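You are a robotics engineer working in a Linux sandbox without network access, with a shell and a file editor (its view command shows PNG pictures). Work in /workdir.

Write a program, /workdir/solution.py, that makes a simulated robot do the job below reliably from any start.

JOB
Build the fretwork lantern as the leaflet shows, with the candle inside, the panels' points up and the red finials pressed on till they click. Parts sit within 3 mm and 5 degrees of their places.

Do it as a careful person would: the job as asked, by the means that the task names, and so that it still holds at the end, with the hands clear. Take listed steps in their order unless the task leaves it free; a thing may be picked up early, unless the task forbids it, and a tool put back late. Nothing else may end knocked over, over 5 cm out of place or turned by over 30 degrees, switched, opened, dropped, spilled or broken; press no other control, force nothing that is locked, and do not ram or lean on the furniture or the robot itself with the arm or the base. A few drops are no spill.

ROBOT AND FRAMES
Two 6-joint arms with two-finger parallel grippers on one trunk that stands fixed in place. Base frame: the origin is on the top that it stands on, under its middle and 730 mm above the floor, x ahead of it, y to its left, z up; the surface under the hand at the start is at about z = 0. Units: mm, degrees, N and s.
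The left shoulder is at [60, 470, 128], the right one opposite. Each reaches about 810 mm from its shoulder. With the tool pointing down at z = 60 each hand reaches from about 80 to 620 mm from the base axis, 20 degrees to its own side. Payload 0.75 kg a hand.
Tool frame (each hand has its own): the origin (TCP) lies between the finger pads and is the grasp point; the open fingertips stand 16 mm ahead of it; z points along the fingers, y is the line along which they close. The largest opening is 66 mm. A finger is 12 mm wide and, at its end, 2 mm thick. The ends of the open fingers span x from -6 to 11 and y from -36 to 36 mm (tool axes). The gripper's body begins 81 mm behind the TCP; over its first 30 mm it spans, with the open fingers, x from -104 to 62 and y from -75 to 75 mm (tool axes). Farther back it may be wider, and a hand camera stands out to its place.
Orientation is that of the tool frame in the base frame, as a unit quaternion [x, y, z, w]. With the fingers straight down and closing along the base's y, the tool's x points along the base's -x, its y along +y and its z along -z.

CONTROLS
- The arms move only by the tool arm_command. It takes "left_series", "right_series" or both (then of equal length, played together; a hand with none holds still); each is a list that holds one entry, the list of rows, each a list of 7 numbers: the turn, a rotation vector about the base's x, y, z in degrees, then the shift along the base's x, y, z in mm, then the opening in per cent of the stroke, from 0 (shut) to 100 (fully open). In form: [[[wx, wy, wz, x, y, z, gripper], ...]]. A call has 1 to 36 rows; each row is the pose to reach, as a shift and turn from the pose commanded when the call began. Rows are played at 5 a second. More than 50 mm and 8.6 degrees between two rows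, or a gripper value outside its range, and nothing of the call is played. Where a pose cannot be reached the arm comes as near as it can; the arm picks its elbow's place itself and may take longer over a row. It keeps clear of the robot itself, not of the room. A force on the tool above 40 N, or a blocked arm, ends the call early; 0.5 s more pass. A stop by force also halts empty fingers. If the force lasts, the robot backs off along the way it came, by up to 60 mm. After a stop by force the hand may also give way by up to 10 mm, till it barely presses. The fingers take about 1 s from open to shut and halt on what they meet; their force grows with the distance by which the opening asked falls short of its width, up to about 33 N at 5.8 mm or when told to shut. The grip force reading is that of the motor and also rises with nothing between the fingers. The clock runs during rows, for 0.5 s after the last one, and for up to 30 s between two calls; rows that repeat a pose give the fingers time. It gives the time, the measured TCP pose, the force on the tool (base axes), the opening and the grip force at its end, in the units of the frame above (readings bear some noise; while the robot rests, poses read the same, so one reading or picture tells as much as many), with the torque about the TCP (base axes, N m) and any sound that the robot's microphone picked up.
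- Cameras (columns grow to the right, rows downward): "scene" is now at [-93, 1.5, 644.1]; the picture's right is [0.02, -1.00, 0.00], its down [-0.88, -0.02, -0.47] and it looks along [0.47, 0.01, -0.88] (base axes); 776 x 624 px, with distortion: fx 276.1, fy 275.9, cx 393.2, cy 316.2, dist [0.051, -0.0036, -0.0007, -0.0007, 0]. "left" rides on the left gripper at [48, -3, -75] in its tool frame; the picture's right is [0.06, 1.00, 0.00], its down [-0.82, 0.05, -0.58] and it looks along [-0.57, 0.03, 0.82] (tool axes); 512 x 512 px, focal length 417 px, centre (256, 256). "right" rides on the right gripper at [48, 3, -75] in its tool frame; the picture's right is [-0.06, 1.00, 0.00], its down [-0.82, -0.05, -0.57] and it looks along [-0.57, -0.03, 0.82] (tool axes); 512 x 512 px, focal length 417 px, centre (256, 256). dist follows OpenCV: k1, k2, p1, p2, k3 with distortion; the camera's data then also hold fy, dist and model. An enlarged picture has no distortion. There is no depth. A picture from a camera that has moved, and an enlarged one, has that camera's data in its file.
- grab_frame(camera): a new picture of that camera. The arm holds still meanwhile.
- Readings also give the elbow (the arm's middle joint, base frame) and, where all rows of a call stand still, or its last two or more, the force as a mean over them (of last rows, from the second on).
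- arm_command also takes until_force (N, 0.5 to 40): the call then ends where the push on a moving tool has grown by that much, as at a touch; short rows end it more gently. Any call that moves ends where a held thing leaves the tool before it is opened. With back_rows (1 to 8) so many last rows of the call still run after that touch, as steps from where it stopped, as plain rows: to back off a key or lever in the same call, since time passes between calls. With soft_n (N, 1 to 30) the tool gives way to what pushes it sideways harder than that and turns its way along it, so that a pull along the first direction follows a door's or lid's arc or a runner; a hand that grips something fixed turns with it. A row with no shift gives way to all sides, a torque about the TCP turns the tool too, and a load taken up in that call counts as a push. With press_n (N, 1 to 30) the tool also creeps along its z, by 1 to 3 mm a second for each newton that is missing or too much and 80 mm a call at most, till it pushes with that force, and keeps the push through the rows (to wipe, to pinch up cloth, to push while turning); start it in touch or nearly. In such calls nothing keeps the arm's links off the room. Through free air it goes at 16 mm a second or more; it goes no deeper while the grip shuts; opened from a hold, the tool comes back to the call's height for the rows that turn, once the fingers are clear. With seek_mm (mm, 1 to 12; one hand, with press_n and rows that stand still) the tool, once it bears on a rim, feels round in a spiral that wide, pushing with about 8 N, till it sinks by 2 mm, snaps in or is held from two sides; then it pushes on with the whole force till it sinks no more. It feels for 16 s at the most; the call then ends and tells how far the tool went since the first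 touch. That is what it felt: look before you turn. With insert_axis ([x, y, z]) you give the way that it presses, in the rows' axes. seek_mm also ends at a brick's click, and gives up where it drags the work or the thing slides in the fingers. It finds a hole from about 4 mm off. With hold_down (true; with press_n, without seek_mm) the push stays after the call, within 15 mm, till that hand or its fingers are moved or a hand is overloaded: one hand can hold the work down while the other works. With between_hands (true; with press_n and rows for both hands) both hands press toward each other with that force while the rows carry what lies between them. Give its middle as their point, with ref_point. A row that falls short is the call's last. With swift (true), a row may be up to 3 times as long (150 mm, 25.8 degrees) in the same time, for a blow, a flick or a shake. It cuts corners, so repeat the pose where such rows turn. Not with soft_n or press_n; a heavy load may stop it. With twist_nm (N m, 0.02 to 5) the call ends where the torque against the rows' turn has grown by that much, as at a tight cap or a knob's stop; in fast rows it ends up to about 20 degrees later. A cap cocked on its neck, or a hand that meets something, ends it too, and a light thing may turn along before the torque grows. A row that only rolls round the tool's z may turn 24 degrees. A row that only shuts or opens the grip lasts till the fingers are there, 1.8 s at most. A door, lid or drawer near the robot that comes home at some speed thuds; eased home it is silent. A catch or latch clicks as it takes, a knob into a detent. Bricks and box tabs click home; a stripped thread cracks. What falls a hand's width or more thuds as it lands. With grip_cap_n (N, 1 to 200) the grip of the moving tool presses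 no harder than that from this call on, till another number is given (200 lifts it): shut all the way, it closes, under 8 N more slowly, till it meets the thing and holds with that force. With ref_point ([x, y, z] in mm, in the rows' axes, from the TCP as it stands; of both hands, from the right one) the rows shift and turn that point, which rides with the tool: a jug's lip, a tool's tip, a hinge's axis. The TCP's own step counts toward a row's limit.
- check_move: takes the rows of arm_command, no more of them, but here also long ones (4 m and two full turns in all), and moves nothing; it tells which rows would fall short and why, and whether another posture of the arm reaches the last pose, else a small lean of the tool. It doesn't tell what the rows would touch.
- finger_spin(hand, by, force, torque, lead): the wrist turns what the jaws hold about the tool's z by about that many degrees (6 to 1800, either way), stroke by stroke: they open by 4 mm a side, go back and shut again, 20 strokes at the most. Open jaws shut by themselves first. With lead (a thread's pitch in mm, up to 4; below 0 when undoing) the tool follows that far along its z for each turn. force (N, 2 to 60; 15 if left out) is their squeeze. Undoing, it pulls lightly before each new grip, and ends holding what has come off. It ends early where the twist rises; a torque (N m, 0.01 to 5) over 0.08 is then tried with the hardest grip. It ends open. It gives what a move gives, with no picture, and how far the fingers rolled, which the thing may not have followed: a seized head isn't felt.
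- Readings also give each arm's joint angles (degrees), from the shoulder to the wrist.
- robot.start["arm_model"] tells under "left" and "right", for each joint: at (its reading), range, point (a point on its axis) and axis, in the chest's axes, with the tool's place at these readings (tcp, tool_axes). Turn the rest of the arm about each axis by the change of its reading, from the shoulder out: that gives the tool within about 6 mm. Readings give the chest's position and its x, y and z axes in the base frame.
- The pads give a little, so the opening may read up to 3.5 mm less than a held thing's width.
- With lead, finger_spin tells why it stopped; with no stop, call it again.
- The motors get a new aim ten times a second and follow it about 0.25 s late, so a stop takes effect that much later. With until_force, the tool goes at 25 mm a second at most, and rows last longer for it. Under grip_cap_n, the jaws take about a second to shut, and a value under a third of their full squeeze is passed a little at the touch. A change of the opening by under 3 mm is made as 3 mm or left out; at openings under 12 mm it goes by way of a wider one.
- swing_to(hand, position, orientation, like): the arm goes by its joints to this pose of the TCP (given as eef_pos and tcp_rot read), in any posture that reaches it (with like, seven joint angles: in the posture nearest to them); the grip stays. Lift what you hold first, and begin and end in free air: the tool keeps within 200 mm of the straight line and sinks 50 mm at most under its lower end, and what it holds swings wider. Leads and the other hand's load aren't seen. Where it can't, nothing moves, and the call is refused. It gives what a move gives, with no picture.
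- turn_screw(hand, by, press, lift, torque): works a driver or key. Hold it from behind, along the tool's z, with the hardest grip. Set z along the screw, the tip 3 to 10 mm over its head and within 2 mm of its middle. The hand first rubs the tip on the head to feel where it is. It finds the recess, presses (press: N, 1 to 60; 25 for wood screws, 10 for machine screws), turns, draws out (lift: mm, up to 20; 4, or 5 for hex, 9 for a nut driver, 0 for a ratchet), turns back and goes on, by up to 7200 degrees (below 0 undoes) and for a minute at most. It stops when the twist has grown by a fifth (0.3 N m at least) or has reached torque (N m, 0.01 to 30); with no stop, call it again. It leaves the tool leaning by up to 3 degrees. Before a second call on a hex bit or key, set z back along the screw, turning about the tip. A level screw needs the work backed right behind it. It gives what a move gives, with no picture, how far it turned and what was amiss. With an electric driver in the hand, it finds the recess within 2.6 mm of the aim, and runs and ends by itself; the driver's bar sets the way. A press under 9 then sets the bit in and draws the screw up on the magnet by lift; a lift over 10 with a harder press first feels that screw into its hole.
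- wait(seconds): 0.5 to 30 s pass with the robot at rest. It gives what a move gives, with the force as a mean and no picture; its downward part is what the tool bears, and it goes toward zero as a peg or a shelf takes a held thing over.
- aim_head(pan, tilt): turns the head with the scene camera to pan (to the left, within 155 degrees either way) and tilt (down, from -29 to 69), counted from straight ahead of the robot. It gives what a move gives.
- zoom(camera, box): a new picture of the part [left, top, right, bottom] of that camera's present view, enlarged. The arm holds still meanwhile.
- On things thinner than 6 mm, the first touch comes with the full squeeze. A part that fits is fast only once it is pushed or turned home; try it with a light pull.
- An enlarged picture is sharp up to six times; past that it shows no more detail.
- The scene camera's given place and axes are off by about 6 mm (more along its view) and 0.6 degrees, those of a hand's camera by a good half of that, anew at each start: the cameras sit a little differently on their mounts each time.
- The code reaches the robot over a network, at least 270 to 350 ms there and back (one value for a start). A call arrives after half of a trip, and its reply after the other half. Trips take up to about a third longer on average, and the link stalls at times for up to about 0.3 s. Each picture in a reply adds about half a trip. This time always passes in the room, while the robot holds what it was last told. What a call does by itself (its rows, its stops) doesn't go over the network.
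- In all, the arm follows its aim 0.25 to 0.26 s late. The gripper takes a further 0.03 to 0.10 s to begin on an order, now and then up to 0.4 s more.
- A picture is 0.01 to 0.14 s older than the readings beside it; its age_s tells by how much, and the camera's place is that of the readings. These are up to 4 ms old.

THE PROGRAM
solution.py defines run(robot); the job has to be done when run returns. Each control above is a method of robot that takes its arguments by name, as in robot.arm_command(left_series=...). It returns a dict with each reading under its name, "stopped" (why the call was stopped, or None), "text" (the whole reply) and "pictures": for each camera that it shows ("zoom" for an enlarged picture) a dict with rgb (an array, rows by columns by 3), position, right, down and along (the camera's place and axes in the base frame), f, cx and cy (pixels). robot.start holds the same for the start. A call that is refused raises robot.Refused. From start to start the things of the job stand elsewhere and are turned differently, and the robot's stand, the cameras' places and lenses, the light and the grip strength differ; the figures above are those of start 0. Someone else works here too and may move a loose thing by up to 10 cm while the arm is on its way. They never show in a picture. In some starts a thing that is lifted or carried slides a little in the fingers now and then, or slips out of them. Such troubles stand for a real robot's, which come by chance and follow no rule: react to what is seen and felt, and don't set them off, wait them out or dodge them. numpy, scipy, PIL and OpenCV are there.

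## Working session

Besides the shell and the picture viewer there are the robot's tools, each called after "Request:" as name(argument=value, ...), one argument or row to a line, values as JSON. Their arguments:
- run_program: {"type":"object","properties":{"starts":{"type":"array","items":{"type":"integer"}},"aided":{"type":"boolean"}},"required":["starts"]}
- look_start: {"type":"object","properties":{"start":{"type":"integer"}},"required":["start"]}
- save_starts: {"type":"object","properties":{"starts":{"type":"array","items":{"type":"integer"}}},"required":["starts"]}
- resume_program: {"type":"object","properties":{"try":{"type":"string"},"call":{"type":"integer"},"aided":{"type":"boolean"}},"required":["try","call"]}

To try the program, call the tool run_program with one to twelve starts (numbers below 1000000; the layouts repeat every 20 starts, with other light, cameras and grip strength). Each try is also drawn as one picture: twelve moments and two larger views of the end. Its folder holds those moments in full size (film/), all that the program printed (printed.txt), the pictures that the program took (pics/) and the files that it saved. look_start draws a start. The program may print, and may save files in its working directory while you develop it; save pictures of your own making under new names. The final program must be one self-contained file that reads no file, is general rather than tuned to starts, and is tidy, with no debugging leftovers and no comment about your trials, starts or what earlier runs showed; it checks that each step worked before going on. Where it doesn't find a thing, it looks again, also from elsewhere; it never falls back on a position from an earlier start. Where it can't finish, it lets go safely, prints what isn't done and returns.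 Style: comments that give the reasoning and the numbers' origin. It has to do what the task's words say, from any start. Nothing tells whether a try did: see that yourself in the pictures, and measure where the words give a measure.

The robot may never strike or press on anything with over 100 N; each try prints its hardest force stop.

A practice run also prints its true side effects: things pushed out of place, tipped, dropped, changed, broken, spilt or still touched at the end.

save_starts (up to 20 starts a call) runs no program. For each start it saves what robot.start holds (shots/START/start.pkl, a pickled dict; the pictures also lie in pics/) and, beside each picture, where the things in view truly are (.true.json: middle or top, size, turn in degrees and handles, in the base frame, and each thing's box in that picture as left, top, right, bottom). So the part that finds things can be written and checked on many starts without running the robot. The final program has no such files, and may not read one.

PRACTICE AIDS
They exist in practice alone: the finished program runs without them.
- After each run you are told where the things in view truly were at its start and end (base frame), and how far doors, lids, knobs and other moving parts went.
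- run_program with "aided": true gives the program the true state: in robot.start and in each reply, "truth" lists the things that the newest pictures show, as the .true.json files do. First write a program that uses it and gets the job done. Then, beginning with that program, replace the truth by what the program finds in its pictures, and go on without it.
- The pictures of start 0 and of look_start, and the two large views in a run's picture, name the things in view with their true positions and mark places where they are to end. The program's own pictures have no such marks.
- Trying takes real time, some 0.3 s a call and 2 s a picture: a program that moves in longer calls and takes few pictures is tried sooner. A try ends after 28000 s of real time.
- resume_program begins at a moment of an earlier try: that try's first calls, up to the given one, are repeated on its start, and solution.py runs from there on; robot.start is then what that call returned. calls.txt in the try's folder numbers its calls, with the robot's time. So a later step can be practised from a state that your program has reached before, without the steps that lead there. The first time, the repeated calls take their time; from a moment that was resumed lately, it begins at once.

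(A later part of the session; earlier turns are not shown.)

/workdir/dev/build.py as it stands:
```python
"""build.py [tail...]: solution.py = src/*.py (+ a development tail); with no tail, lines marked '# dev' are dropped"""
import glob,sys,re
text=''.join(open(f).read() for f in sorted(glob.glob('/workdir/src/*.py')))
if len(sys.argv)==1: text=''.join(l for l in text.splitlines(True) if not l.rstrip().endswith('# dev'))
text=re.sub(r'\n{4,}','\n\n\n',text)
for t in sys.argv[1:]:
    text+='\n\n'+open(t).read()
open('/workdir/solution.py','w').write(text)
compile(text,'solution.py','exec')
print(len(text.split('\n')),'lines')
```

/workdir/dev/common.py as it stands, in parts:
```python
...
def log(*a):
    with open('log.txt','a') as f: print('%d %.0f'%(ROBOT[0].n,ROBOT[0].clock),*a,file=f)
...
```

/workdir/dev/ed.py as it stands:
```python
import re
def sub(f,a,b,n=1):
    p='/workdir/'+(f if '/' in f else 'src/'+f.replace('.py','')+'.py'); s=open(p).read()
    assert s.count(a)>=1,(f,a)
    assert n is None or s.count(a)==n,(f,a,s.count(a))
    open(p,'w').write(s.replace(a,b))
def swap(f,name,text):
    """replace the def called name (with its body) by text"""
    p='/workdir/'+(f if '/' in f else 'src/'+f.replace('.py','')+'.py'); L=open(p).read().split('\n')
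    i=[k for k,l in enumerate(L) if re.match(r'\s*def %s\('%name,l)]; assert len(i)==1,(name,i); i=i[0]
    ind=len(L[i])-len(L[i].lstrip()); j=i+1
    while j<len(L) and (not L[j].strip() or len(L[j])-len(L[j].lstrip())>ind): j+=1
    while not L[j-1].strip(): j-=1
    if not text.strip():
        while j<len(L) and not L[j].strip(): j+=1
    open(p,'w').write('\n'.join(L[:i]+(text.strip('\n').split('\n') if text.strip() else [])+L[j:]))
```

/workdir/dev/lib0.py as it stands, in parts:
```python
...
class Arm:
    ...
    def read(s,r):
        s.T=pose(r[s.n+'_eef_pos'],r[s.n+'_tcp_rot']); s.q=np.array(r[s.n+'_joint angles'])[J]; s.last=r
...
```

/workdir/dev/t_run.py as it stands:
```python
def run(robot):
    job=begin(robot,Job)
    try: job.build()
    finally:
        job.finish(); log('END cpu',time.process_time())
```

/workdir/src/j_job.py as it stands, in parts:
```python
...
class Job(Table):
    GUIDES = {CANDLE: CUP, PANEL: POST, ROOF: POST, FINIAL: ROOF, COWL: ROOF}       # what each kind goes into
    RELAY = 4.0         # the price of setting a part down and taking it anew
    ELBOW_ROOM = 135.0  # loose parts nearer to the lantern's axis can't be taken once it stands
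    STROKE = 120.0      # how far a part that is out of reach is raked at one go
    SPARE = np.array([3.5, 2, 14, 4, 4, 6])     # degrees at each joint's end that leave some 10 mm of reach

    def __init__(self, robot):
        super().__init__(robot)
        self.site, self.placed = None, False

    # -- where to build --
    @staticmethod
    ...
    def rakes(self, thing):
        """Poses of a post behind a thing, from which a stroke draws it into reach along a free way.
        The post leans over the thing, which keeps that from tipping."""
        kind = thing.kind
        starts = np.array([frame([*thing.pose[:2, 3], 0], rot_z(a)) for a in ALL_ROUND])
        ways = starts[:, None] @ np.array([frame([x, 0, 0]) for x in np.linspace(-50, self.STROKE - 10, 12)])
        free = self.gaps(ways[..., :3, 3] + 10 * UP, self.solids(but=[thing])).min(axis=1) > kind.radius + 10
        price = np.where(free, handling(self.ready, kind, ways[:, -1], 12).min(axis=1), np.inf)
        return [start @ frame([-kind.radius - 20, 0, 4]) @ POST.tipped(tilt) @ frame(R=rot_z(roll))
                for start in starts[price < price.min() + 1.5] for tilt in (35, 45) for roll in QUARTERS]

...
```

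```bash
cd /workdir && for s in 15 35; do echo == $s; grep -E "raking|TROUBLE|direct|RELAY|ASIDE|site|gone|found|SLID" runs/054_start$s/log.txt | grep -v "found \(post\|panel\)" | cut -c1-230 | awk 'NR>8' ; done
```

```text
== 15
13 12    found finial 0 [134.8, -96.6, -0.2, -0.3, -0.1, -0.0]
42 85    found roof 0 [341.2, -150.1, 13.0, 0.0, 0.0, 88.9]
42 85    found cowl 0 [194.5, -315.4, -0.6, 0.3, -0.1, 0.0]
42 85    found cup 0 [265.0, -42.4, -0.3, 0.1, 0.5, 0.0]
42 85    found candle 0 [198.1, -184.8, -0.2, -0.0, -0.4, 0.0]
42 85    found finial 0 [17.2, -272.9, -0.4, -0.7, -0.4, 0.0]
42 85    found finial 0 [-70.7, -96.6, -0.4, -0.3, -0.0, -0.0]
42 85    found finial 0 [138.7, -101.1, -0.3, -0.2, -0.2, -0.0]
42 85    found finial 0 [251.5, 92.0, -0.3, 0.1, -0.4, 0.0]
42 85 site [270.0, 60.0, 0.0, 0.0, 0.0, 80.0] [inf, 10.0, 20.0] foot [55.0, 263.7, -0.0, -0.0, 0.1, 37.7]
42 85 finial ASIDE left 4.8 lean 0 [251.5, 92.0, -0.3, 0.3, -0.2, -75.0] [430.0, 340.0, 0.0, 0.0, 0.0, -15.0]
44 113 TROUBLE the finial isn't where it was
54 122    found finial 0 [168.9, 57.1, -0.2, -0.0, 0.3, 0.0]
54 122 finial ASIDE left 5.2 lean 10 [168.9, 57.1, -0.2, -0.0, 0.3, 0.0] [430.0, 340.0, 0.0, 0.0, 0.0, -15.0]
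56 140    refound finial 2 0 [170.1, 57.4, -0.8, -0.0, -0.2, -0.0]
69 172 foot direct left 4.9 lean 15 [55.0, 263.7, -0.0, -0.1, -0.0, -142.3] [270.0, 60.0, 0.0, -0.0, -0.0, -100.0]
110 300 site [270.1, 57.6, 0.1, -0.0, -0.1, -100.1] [6.6, 8.0, 18.0] foot [270.1, 57.6, 0.1, -0.0, -0.1, -100.1]
110 300 cup ASIDE right 4.2 lean 0 [265.0, -42.4, -0.3, 0.5, 0.3, 75.0] [370.0, -300.0, 0.0, 0.0, 0.0, 30.0]
123 336 cup direct right 0.2 lean 0 [371.4, -298.7, 1.4, 0.1, -0.3, 30.1] [270.1, 57.6, 18.8, -0.1, 0.1, 124.9]
145 377 candle direct right 0.2 lean 10 [198.1, -184.8, -0.2, -0.3, -0.3, 75.0] [271.1, 58.4, 20.2, 0.0, 0.0, 65.0]
183 443 post direct left 0.0 lean 0 [171.0, 231.9, 19.9, 0.6, -0.0, -90.0] [309.2, 6.7, 22.0, -0.0, -0.0, -100.0]
216 512 post direct left 0.0 lean 0 [170.4, 339.8, 19.9, 0.3, -0.3, 0.3] [324.9, 97.4, 22.0, 0.0, 0.0, -10.1]
238 559 post direct left 0.0 lean 0 [170.4, 285.5, 20.0, -0.0, -0.3, 90.7] [233.2, 113.6, 22.0, 0.0, 0.0, 80.2]
259 602 post direct left 0.5 lean 0 [170.7, 177.3, 20.1, 0.1, -0.2, 0.4] [217.7, 22.5, 22.0, 0.0, 0.0, 170.4]
272 634    SLID 0.86 [ 0.14 -0.13 -5.28 -0.47 -0.01 -0.41]
283 653 post direct right 2.9 lean 30 [323.6, 97.9, 21.4, -0.1, 0.3, -10.1] [-100.6, -88.5, 19.6, 38.3, 29.4, 70.9]
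296 693    SLID 0.95 [-2.07  0.63 -2.65 -1.59 -5.39 -0.34]
298 697    raking [-100.6, -88.2, 19.0, 38.3, 29.1, 70.9] 44.9 0.92 [-0.49  2.83  1.25  0.64  0.33 -0.18] [  70.52   22.19  126.33   81.4    83.5  -143.8 ]
300 705    raking [14.2, -119.6, 20.3, 38.7, 29.4, 70.8] 45.3 0.93 [ 0.24  2.19 -0.69  0.6  -0.06 -0.01] [  50.94   25.44  119.87   65.3    95.1  -143.9 ]
302 709    raking [5.4, -116.5, 50.6, 38.8, 29.0, 70.8] 45.2 0.9 [ 0.26  1.9   0.17  0.52 -0.14  0.06] [  52.3    20.1   120.57   67.     96.   -139.6 ]
306 720    SLID 0.91 [-0.35 -1.64 -1.95 -2.39  0.83 -0.05]
327 752    gone finial [-70.7, -96.6, -0.4, -0.3, -0.0, -0.0] 0.0 89
327 752    found finial 0 [34.0, -122.1, -0.3, -0.2, -0.1, 0.0]
327 752 panel direct left 0.5 lean 10 [299.6, 323.4, 3.7, -2.8, 0.4, 0.5] [315.6, 51.1, 22.0, 0.0, 0.0, 79.9]
390 875    SLID 0.87 [ 0.05  0.02  0.18  4.45 -0.66  0.09]
405 899 TROUBLE the panel has swung round in the fingers
448 982 panel direct left 0.3 lean 10 [298.6, 272.7, 4.5, 2.0, 0.6, 0.5] [278.2, 104.6, 22.0, 0.0, 0.0, -10.0]
456 1008    SLID 0.97 [ 0.99  0.73 -4.2   0.    4.5  -0.  ]
484 1059    SLID 0.86 [ 0.63 -0.16 -2.53  0.02  1.28 -0.04]
500 1093 panel direct left 0.3 lean 10 [300.2, 223.7, 3.4, 2.3, 0.3, 0.4] [225.0, 67.3, 22.0, -0.0, -0.0, -100.1]
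543 1189 panel direct left 0.5 lean 10 [296.7, 172.2, 5.9, 2.0, 1.2, 0.5] [262.2, 14.0, 22.0, 0.0, 0.0, 170.0]
553 1218    SLID 0.97 [ 0.96  0.75 -2.44  0.1  -2.44 -0.1 ]
576 1273 roof direct right 0.1 lean 0 [341.2, -150.1, 13.0, -0.0, 0.0, -91.1] [269.4, 59.3, 127.0, 0.0, 0.0, 169.8]
588 1306 TROUBLE the right arm was stopped: stopped in row 9 (right hand): the held thing left the tool; the commanded pose is now the measured one
601 1318    found roof 0 [319.0, -185.7, 11.0, -1.1, -6.6, 64.1]
601 1318 roof direct right 0.3 lean 0 [319.0, -185.7, 11.0, 7.5, -1.3, -115.7] [269.4, 59.3, 127.0, 0.0, 0.0, 169.8]
626 1379    refound finial 2 0 [35.2, -122.8, -1.0, 0.6, -0.4, -0.0]
626 1379 finial direct left 0.5 lean 10 [430.1, 339.3, -2.5, 0.2, -0.2, -14.7] [307.3, 5.8, 138.8, 0.0, 0.0, -70.2]
655 1446 finial direct right 2.4 lean 30 [138.7, -101.1, -0.3, -0.4, 0.0, 120.0] [323.6, 96.5, 138.8, 0.0, 0.0, 64.9]
689 1526 finial direct right 3.0 lean 30 [17.2, -272.9, -0.4, -0.7, -0.4, 0.0] [232.4, 112.5, 138.8, 0.0, 0.0, -69.9]
700 1552    SLID 0.67 [ 0.4  -1.18  0.39 -7.04 -2.49 -0.02]
731 1629 finial direct right 4.0 lean 38 [35.2, -122.8, -1.0, 0.7, -0.3, -15.0] [216.9, 22.4, 138.8, 0.0, 0.0, -25.1]
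765 1704 cowl direct right 1.0 lean 20 [194.5, -315.4, -0.6, 0.1, -0.4, 120.0] [270.1, 59.6, 130.0, 0.0, 0.0, 79.9]
== 35
13 10    found finial 0 [238.7, 81.7, -0.1, 0.3, 0.6, -0.0]
41 89    found roof 0 [334.5, -156.8, 13.3, -0.1, -0.0, -1.7]
41 89    found cowl 0 [186.0, -320.9, -0.4, 0.1, -0.0, 0.0]
41 89    found cup 0 [259.4, -48.1, -0.3, 0.0, 0.6, -0.0]
41 89    found candle 0 [191.0, -190.1, -0.4, -0.2, -0.2, -0.0]
41 89    found finial 0 [132.5, -105.5, -0.3, -0.2, -0.3, 0.0]
41 89    found finial 0 [8.8, -276.3, -0.4, -0.4, -0.4, -0.0]
41 89    found finial 0 [-77.3, -98.5, -0.4, -0.3, -0.0, 0.0]
41 89    found finial 0 [247.3, 86.7, -0.2, 0.1, -0.0, -0.0]
41 89 site [250.0, 60.0, 0.0, 0.0, 0.0, 80.0] [inf, 9.7, 19.7] foot [52.6, 260.7, -0.0, -0.0, 0.1, 37.1]
41 89 finial ASIDE left 4.8 lean 0 [247.3, 86.7, -0.2, 0.1, 0.1, -75.0] [410.0, 340.0, 0.0, 0.0, 0.0, -30.0]
55 142 foot direct left 4.7 lean 15 [52.6, 260.7, -0.0, -0.1, -0.0, -142.9] [250.0, 60.0, 0.0, -0.0, -0.0, -100.0]
99 267 site [247.9, 61.3, 0.5, 0.0, -0.1, -99.7] [4.4, 6.6, 16.4] foot [247.9, 61.3, 0.5, 0.0, -0.1, -99.7]
99 267 cup direct left 0.0 lean 0 [259.4, -48.1, -0.3, -0.4, 0.6, -75.0] [247.9, 61.3, 19.2, 0.0, -0.1, -69.7]
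111 297 TROUBLE the lantern isn't where it was
126 318 foot direct left 0.0 lean 0 [275.7, 49.4, 0.0, -0.0, -0.0, -99.9] [247.9, 61.3, 0.5, 0.0, -0.1, -99.7]
136 339 TROUBLE the left arm was stopped: stopped in row 6 (left hand): the held thing left the tool; the commanded pose is now the measured one
149 352    found foot 0 [266.1, 55.3, 0.8, -0.1, -0.0, 74.8]
151 365    refound foot 2 0 [266.0, 54.8, 0.4, -0.0, 0.3, 74.9]
151 365 foot direct left 0.1 lean 0 [266.0, 54.8, 0.4, -0.0, 0.3, 74.9] [247.9, 61.3, 0.5, -0.1, 0.0, 170.3]
181 442 site [249.5, 58.4, 0.2, -0.0, 0.0, 170.5] [4.3, 6.4, 16.3] foot [249.5, 58.4, 0.2, -0.0, 0.0, 170.5]
181 442 cup direct left 0.0 lean 0 [264.0, -50.0, 0.7, -0.5, -0.1, -74.9] [249.5, 58.4, 18.9, 0.0, -0.0, -69.5]
204 490 candle direct right 0.2 lean 10 [195.7, -188.7, -0.4, -0.4, -0.1, 60.0] [249.7, 58.2, 20.2, 0.0, 0.0, 95.4]
228 538 post direct left 0.3 lean 10 [168.5, 281.2, 19.9, -0.1, -0.2, 90.1] [196.6, 20.0, 22.0, 0.0, 0.0, 170.4]
252 593 post direct left 0.0 lean 0 [168.1, 227.2, 20.0, 0.3, -0.1, -90.8] [286.8, 4.7, 22.0, -0.0, -0.0, -99.8]
273 635 post direct left 0.0 lean 0 [168.8, 335.2, 19.9, 0.1, -0.2, -0.5] [300.8, 98.6, 22.0, 0.0, 0.0, -9.7]
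297 683 post direct left 0.1 lean 0 [167.4, 172.8, 20.2, -0.0, -0.1, -0.4] [209.2, 114.6, 22.0, 0.0, 0.0, 80.7]
320 727 post direct right 2.9 lean 30 [299.5, 100.5, 21.4, -0.2, 0.2, -9.7] [-103.4, -91.3, 19.6, 38.3, 29.4, 70.9]
334 767    raking [-102.9, -89.7, 20.8, 38.5, 29.0, 71.0] 44.9 0.95 [ 0.29  1.96  0.31  0.3   0.33 -0.02] [  71.77   19.02  126.31   78.8    78.3  -140.2 ]
336 775    raking [11.7, -123.4, 20.7, 38.1, 29.1, 71.5] 44.7 0.93 [ 0.91  1.8  -0.02  0.25 -0.25  0.11] [  52.17   21.97  120.34   62.6    90.4  -141.3 ]
338 779    raking [3.7, -121.2, 48.6, 37.9, 29.4, 70.9] 44.8 0.9 [ 1.08  1.76 -0.14  0.24 -0.38  0.15] [  53.33   17.38  120.58   63.9    91.6  -136.4 ]
379 842    gone finial [-73.4, -99.4, -0.4, -0.6, 0.0, 0.0] 0.0 89
379 842    found finial 0 [32.8, -126.5, -0.3, -0.2, -0.2, -0.0]
379 842 panel direct left 0.4 lean 0 [297.9, 317.4, 3.8, -2.8, 0.4, -0.2] [239.3, 16.4, 22.0, 0.0, 0.0, -9.6]
409 918 panel direct left 0.5 lean 10 [296.1, 266.5, 4.9, 1.9, 0.6, -0.2] [292.4, 54.0, 22.0, -0.0, -0.0, -99.5]
452 1012 panel direct left 0.3 lean 10 [296.0, 216.9, 4.6, 2.0, 0.6, -0.2] [254.5, 107.2, 22.0, 0.0, 0.0, -9.4]
485 1092 panel direct left 0.3 lean 0 [296.3, 168.9, 5.6, 1.9, 0.7, 0.3] [201.8, 69.1, 22.0, -0.0, -0.0, -99.5]
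518 1169 roof direct right 0.2 lean 0 [338.9, -154.2, 13.8, 0.0, -0.2, -91.2] [246.9, 61.7, 127.0, 0.0, 0.0, 170.6]
542 1227    refound finial 2 0 [33.4, -127.3, -1.0, 0.4, 0.3, 0.0]
542 1227 finial direct left 0.6 lean 10 [413.2, 344.8, -2.2, 0.5, -0.2, 0.1] [193.8, 24.2, 138.8, 0.0, 0.0, -9.6]
575 1305 finial direct right 1.2 lean 10 [136.5, -104.7, -0.3, -0.2, -0.4, -15.0] [284.6, 8.8, 138.8, 0.0, 0.0, 170.4]
608 1380 finial direct right 3.2 lean 30 [14.2, -276.4, -0.4, -0.7, -0.5, 0.0] [300.4, 99.6, 138.8, 0.0, 0.0, -84.1]
661 1488 finial direct right 4.0 lean 38 [33.4, -127.3, -1.0, 0.4, 0.3, -15.0] [209.4, 114.2, 138.8, 0.0, 0.0, -69.4]
679 1528    SLID 0.73 [ 0.56 -1.19 -0.39 -9.49 -2.04  0.13]
682 1533 TROUBLE the finial has swung round in the fingers
704 1565    SLID 0.83 [-0.32  0.63  0.38  4.69  1.31  0.64]
727 1606    SLID 0.75 [ 1.65  1.12 -2.44  2.74  1.28  0.81]
748 1657 cowl direct right 1.1 lean 20 [191.8, -319.6, -0.4, -0.1, -0.2, 120.0] [246.9, 62.3, 130.0, 0.0, 0.0, 95.6]
```

View /workdir/runs/054_start15/film.png

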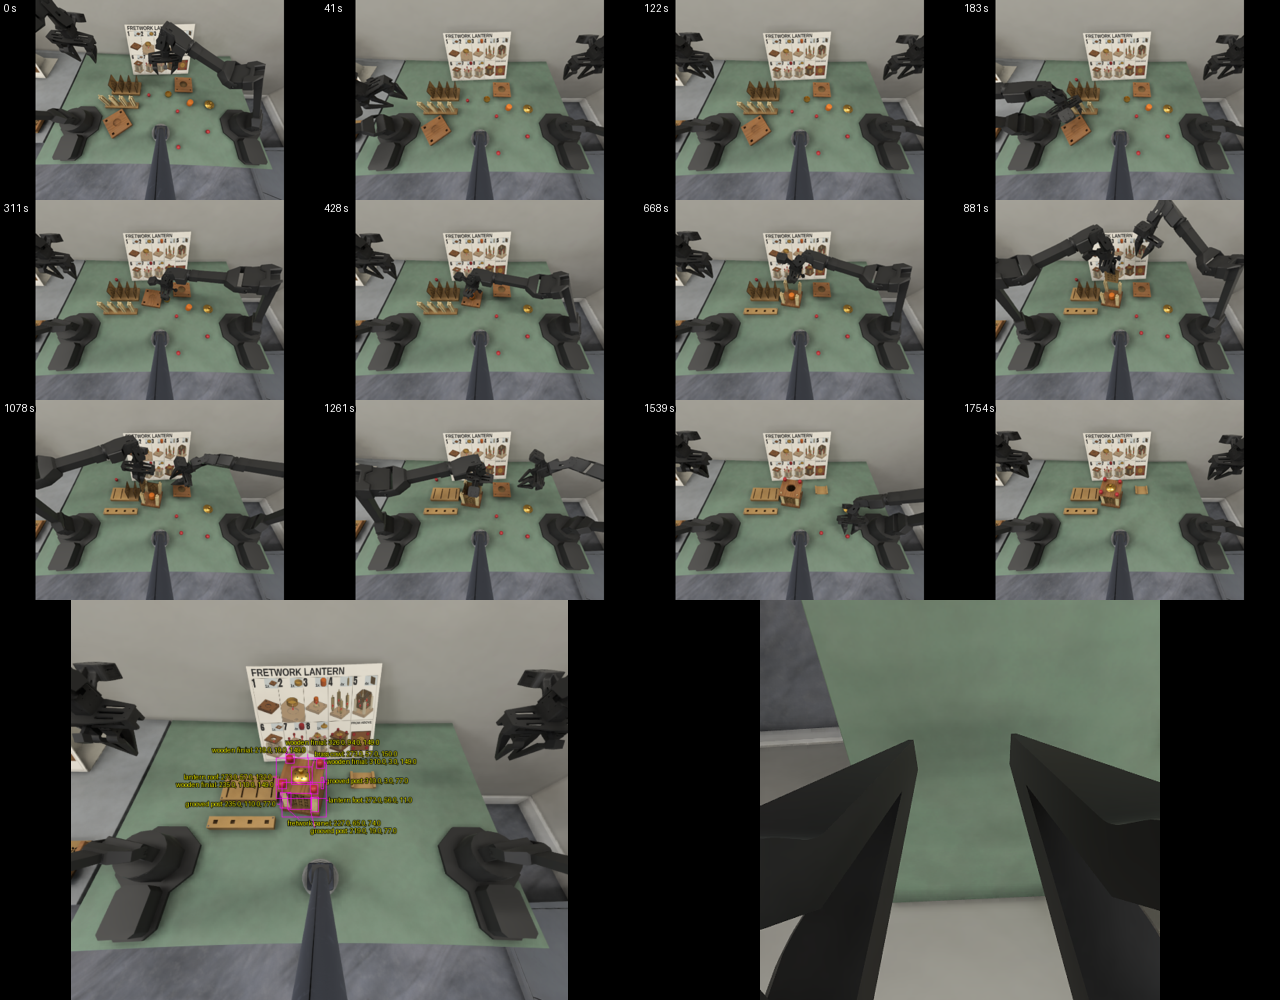

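```bash
cd /workdir && cat > /tmp/slips.py <<'E'
import glob,re,os,collections
rows=[];n=0;moves=collections.Counter()
for d in sorted(glob.glob('/workdir/runs/0[3-9]*_start*')):
    f=d+'/log.txt'
    if not os.path.exists(f): continue
    L=open(f).read().split('\n')
    if not any(' direct ' in l for l in L): continue
    n+=1; last=None
    for i,l in enumerate(L):
        m=re.match(r'(\d+) (\d+) (\w+) (direct|RELAY|ASIDE) (\w+) \S+ lean (-?\d+) (\[.*?\])',l)
        if m: last=m
        if 'TROUBLE' in l and ('left the tool' in l):
            nxt=[x for x in L[i:i+12] if 'found '+last.group(3) in x][:1]
            rows.append((os.path.basename(d),last.group(3),last.group(6),int(l.split()[0])-int(last.group(1)),last.group(7)[:22],nxt[0].split('found')[1][:70] if nxt else '-'))
        if 'TROUBLE' in l and "isn't where" in l: moves[l.split('TROUBLE')[1]]+=1
print(n)
for r in rows: print(*r)
print(moves)
E
python3 /tmp/slips.py
```

```text
80
030_start13 cup 10 10 [495.8, -238.0, -3.3,  -
030_start8 finial 20 11 [159.1, -77.9, -3.4, -  finial 0 [159.7, -78.3, -3.2, -0.2, -0.5, -0.0]
030_start8 cowl 10 11 [533.2, -345.6, -1.1,  -
032_start13 cowl 20 11 [176.3, -154.9, -0.4,   cowl 0 [194.9, -96.0, -0.3, -0.2, 0.1, -0.0]
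032_start6 panel 10 14 [305.1, 172.7, 4.1, 2.  panel 1 [294.8, 142.5, 1.8, -0.0, 127.6, 126.8]
036_start6 cowl 0 9 [320.4, 24.7, -0.4, 0.  cowl 0 [359.4, -286.6, -0.3, 0.3, 0.1, 0.0]
037_start13 cowl 20 9 [176.0, -154.9, -0.4,   cowl 0 [176.8, -152.0, -0.4, 0.0, -0.0, -0.0]
041_start79 finial 20 11 [183.8, -19.0, -0.1, -  finial 0 [182.7, -19.5, -0.3, -0.1, -0.1, 0.0]
041_start79 cup 10 10 [140.7, -181.7, -0.4,   cup 0 [259.1, -27.5, 21.2, 0.2, 0.3, -0.0]
042_start66 finial 20 10 [132.1, -225.7, -0.5,   finial 1 [266.5, -157.2, 10.5, 19.9, 89.6, -19.6]
042_start70 roof 0 12 [352.8, -161.7, 12.8,   roof 1 [351.0, -166.4, 8.9, -0.4, -0.7, -1.3]
045_start85 cowl 10 9 [92.3, -243.9, -0.1, -  cowl 0 [109.5, -202.5, -0.2, -0.0, -0.2, 0.0]
045_start97 foot 0 10 [233.8, 47.3, 0.1, 0.0  foot 0 [250.5, 39.4, 0.3, -0.2, -0.1, -13.0]
045_start97 cowl 10 10 [314.4, -319.2, -0.3,   cowl 0 [359.3, -233.9, -0.7, 0.2, 0.0, 0.0]
045_start99 finial 20 9 [188.9, -258.9, -0.1,   finial 0 [212.8, -207.0, -0.2, -0.4, 0.3, -0.0]
049_start90 roof 10 44 [353.0, -158.9, 13.5,   roof 0 [291.3, -479.7, 3.1, 0.2, 0.1, 20.7]
049_start90 roof 0 9 [291.3, -479.7, 3.1, -  roof 0 [385.8, -41.8, 12.7, -6.8, -6.4, 88.1]
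051_start108 roof 0 12 [393.8, -206.7, 10.7,   roof 0 [399.3, -174.0, 11.8, -4.9, -6.5, 74.6]
051_start116 foot 0 10 [430.2, 58.6, 0.1, 0.0  foot 1 [396.9, -50.9, 12.2, -11.1, -1.1, 10.4]
054_start15 roof 0 12 [341.2, -150.1, 13.0,   roof 0 [319.0, -185.7, 11.0, -1.1, -6.6, 64.1]
054_start35 foot 0 10 [275.7, 49.4, 0.0, -0.  foot 0 [266.1, 55.3, 0.8, -0.1, -0.0, 74.8]
Counter({" the finial isn't where it was": 15, " the lantern isn't where it was": 13, " the candle isn't where it was": 2, " the foot isn't where it was": 2, " the panel isn't where it was": 1, " the cup isn't where it was": 1, " the cowl isn't where it was": 1})
```

```bash
cd /workdir && n=$(grep -n "left the tool" runs/032_start6/log.txt | head -1 | cut -d: -f1); sed -n "$((n-14)),$((n+6))p" runs/032_start6/log.txt | cut -c1-220; echo; grep -h SLID runs/04[1-9]*/log.txt runs/05*/log.txt | wc -l; python3 - <<'E'
import glob,re,os,collections
import numpy as np
S=collections.defaultdict(list); N=collections.Counter()
for d in sorted(glob.glob('/workdir/runs/04[12357]*_start*')+glob.glob('/workdir/runs/05*_start*')):
    f=d+'/log.txt'
    if not os.path.exists(f): continue
    last=None; tot=0
    for l in open(f):
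        m=re.match(r'(\d+) (\d+) (\w+) (direct|RELAY|ASIDE)',l)
        if m:
            if last and tot: S[last].append(round(tot,1))
            last=m.group(3); N[last]+=1; tot=0
        if 'SLID' in l:
            v=[float(x) for x in l.split('[')[1].split(']')[0].split()]
            if v[2]<-2: tot+=v[2]
for k in N: print(k,N[k],sorted(S[k]))
E
```

```text
372 813       settle [-1.87  1.69 -0.99] [ 0.34  0.15 -0.23] [ 0.14 -0.07  0.29  0.04  0.16 -0.09]
376 818       guides [ 1.31 -0.22 -0.08  0.19]
376 818    try 1 miss [-0.01 -1.26 -3.56] -3.6 turn [-0.04 -0.1  -0.1 ] F [0.7, -2.7, 1.2] reg [ 0.1  -0.28  0.25]
377 823    lower 87 0.0 [-0.25 -0.06 87.47  0.01 -0.   -0.06] [0.6, -2.1, 0.6]
378 827    lower 59 0.0 [ 0.12 -0.45 60.72 -0.24 -0.08 -0.06] [0.7, -0.9, 1.2]
379 830    lower 31 0.0 [-0.08  1.02 32.06  0.07  0.03 -0.04] [0.8, 0.2, -0.7]
380 835    lower 0 3.0 [ 0.97 -0.11  0.15 -0.2  -0.36 -0.26] [0.2, 0.5, 4.8]
384 839    left at 0.95 95 [-0.03  0.79 -0.48  0.06  0.04 -0.21] 2
384 839 checkpoint install9
384 839 panel direct left 0.8 lean 10 [305.1, 172.7, 4.1, 2.2, 0.5, 0.4] [224.2, -2.3, 22.0, 0.0, 0.0, 165.1]
386 848    seen 0.97 [-0.7   1.06 -0.14  0.65  0.53 -0.05]
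388 853       settle [ 0.22 -0.32 -0.71] [ 0.01 -0.04  0.04] [ 0.02  0.1  -0.01 -0.02 -0.12  0.06]
391 858    hold [-0.08 -0.33 -1.13 -0.04 -0.63 -0.16] 2.9
395 869 TROUBLE the panel isn't in the fingers as it should be
398 882    ! arm_command stopped in row 33 (left hand): the held thing left the tool; the commanded pose is now the measured one ['heard: thud', 'stopped in row 33 (left hand): the held thing left the tool; the commanded
398 882 TROUBLE the left arm was stopped: stopped in row 33 (left hand): the held thing left the tool; the commanded pose is now the measured one
411 893    gone panel [281.0, 421.1, 0.0, 0.0, 0.0, -5.6] 0.0 183
432 1007    found panel 1 [294.8, 142.5, 1.8, -0.0, 127.6, 126.8]
432 1007 TROUBLE neither arm can bring the panel to its place
442 1029    gone finial [227.1, -217.2, -0.4, -0.6, -0.0, -0.0] 0.6981132075471698 106
442 1029    gone panel [294.8, 142.5, 1.8, -0.0, 127.6, 126.8] 0.0 70

71
foot 44 []
cup 45 []
candle 46 [-5.7]
post 162 [-10.2, -8.5, -6.7, -5.3, -2.6]
panel 154 [-6.7, -5.8, -5.2, -4.0, -3.6, -3.6, -3.6, -3.3, -3.3, -2.7, -2.6, -2.4, -2.4, -2.3]
roof 42 [-2.9]
finial 191 [-2.4, -2.4]
cowl 41 []
```

```bash
cd /workdir && cat > /tmp/e4.py <<'E'
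exec(open('/workdir/dev/ed.py').read())
sub('j_job','    STROKE = 120.0      # how far a part that is out of reach is raked at one go','    RAKE = 150.0        # the length of a stroke that draws a part into reach')
sub('j_job','self.STROKE','self.RAKE',None)
E
python3 /tmp/e4.py; grep -n "RAKE" src/j_job.py | cut -c1-150; python3 dev/build.py && python3 dev/lint.py -a; cat dev/mockall; bash dev/mockall > /tmp/mockall2.txt 2>&1; grep -c . /tmp/mockall2.txt; grep -E "^[0-9]+ site" /tmp/mockall2.txt | sed -E 's/site.*\] ([0-9]+\/[0-9]+s)/\1/' | cut -c1-150
```

```text
10:    RAKE = 150.0        # the length of a stroke that draws a part into reach
434:        ways = starts[:, None] @ np.array([frame([x, 0, 0]) for x in np.linspace(-50, self.RAKE - 10, 12)])
450:        if self.room(arm).along(shifted(goal, 30 * UP) @ inv(arm.hold), self.RAKE * way, 0.0) < 0:
452:        for move in (0 * way, self.RAKE * way, (self.RAKE - 10) * way + 30 * UP):
2393 lines
attribute? 137 hull.equations
attribute? 138 hull.simplices
attribute? 2365 contextlib.suppress
attribute? 137 hull.equations
unused: []
long: []
#!/bin/bash
cd /workdir; (OMP_NUM_THREADS=1 python3 dev/mock.py 0 1 2 3 4 5 6 7 8 9 > /tmp/m1.txt 2>&1 &  OMP_NUM_THREADS=1 python3 dev/mock.py 10 11 12 13 14 15 16 17 18 19 > /tmp/m2.txt 2>&1; wait); cat /tmp/m1.txt /tmp/m2.txt
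60
0 6/32s   
1 5/26s   
2 5/31s   
3 5/23s   
4 5/22s   
5 5/33s   
6 5/26s  [('post', 1)] 
7 5/23s   
8 5/23s   
9 5/27s   
10 5/29s   
11 5/30s   
12 5/27s   
13 6/27s   
14 5/23s   
15 5/28s FAIL neither arm can bring the finial to its place  
16 5/33s   
17 4/25s   
18 5/23s  [('post', 1)] 
19 5/38s   
```

```bash
cd /workdir && python3 dev/build.py dev/common.py dev/t_run.py
```

```text
2498 lines
```

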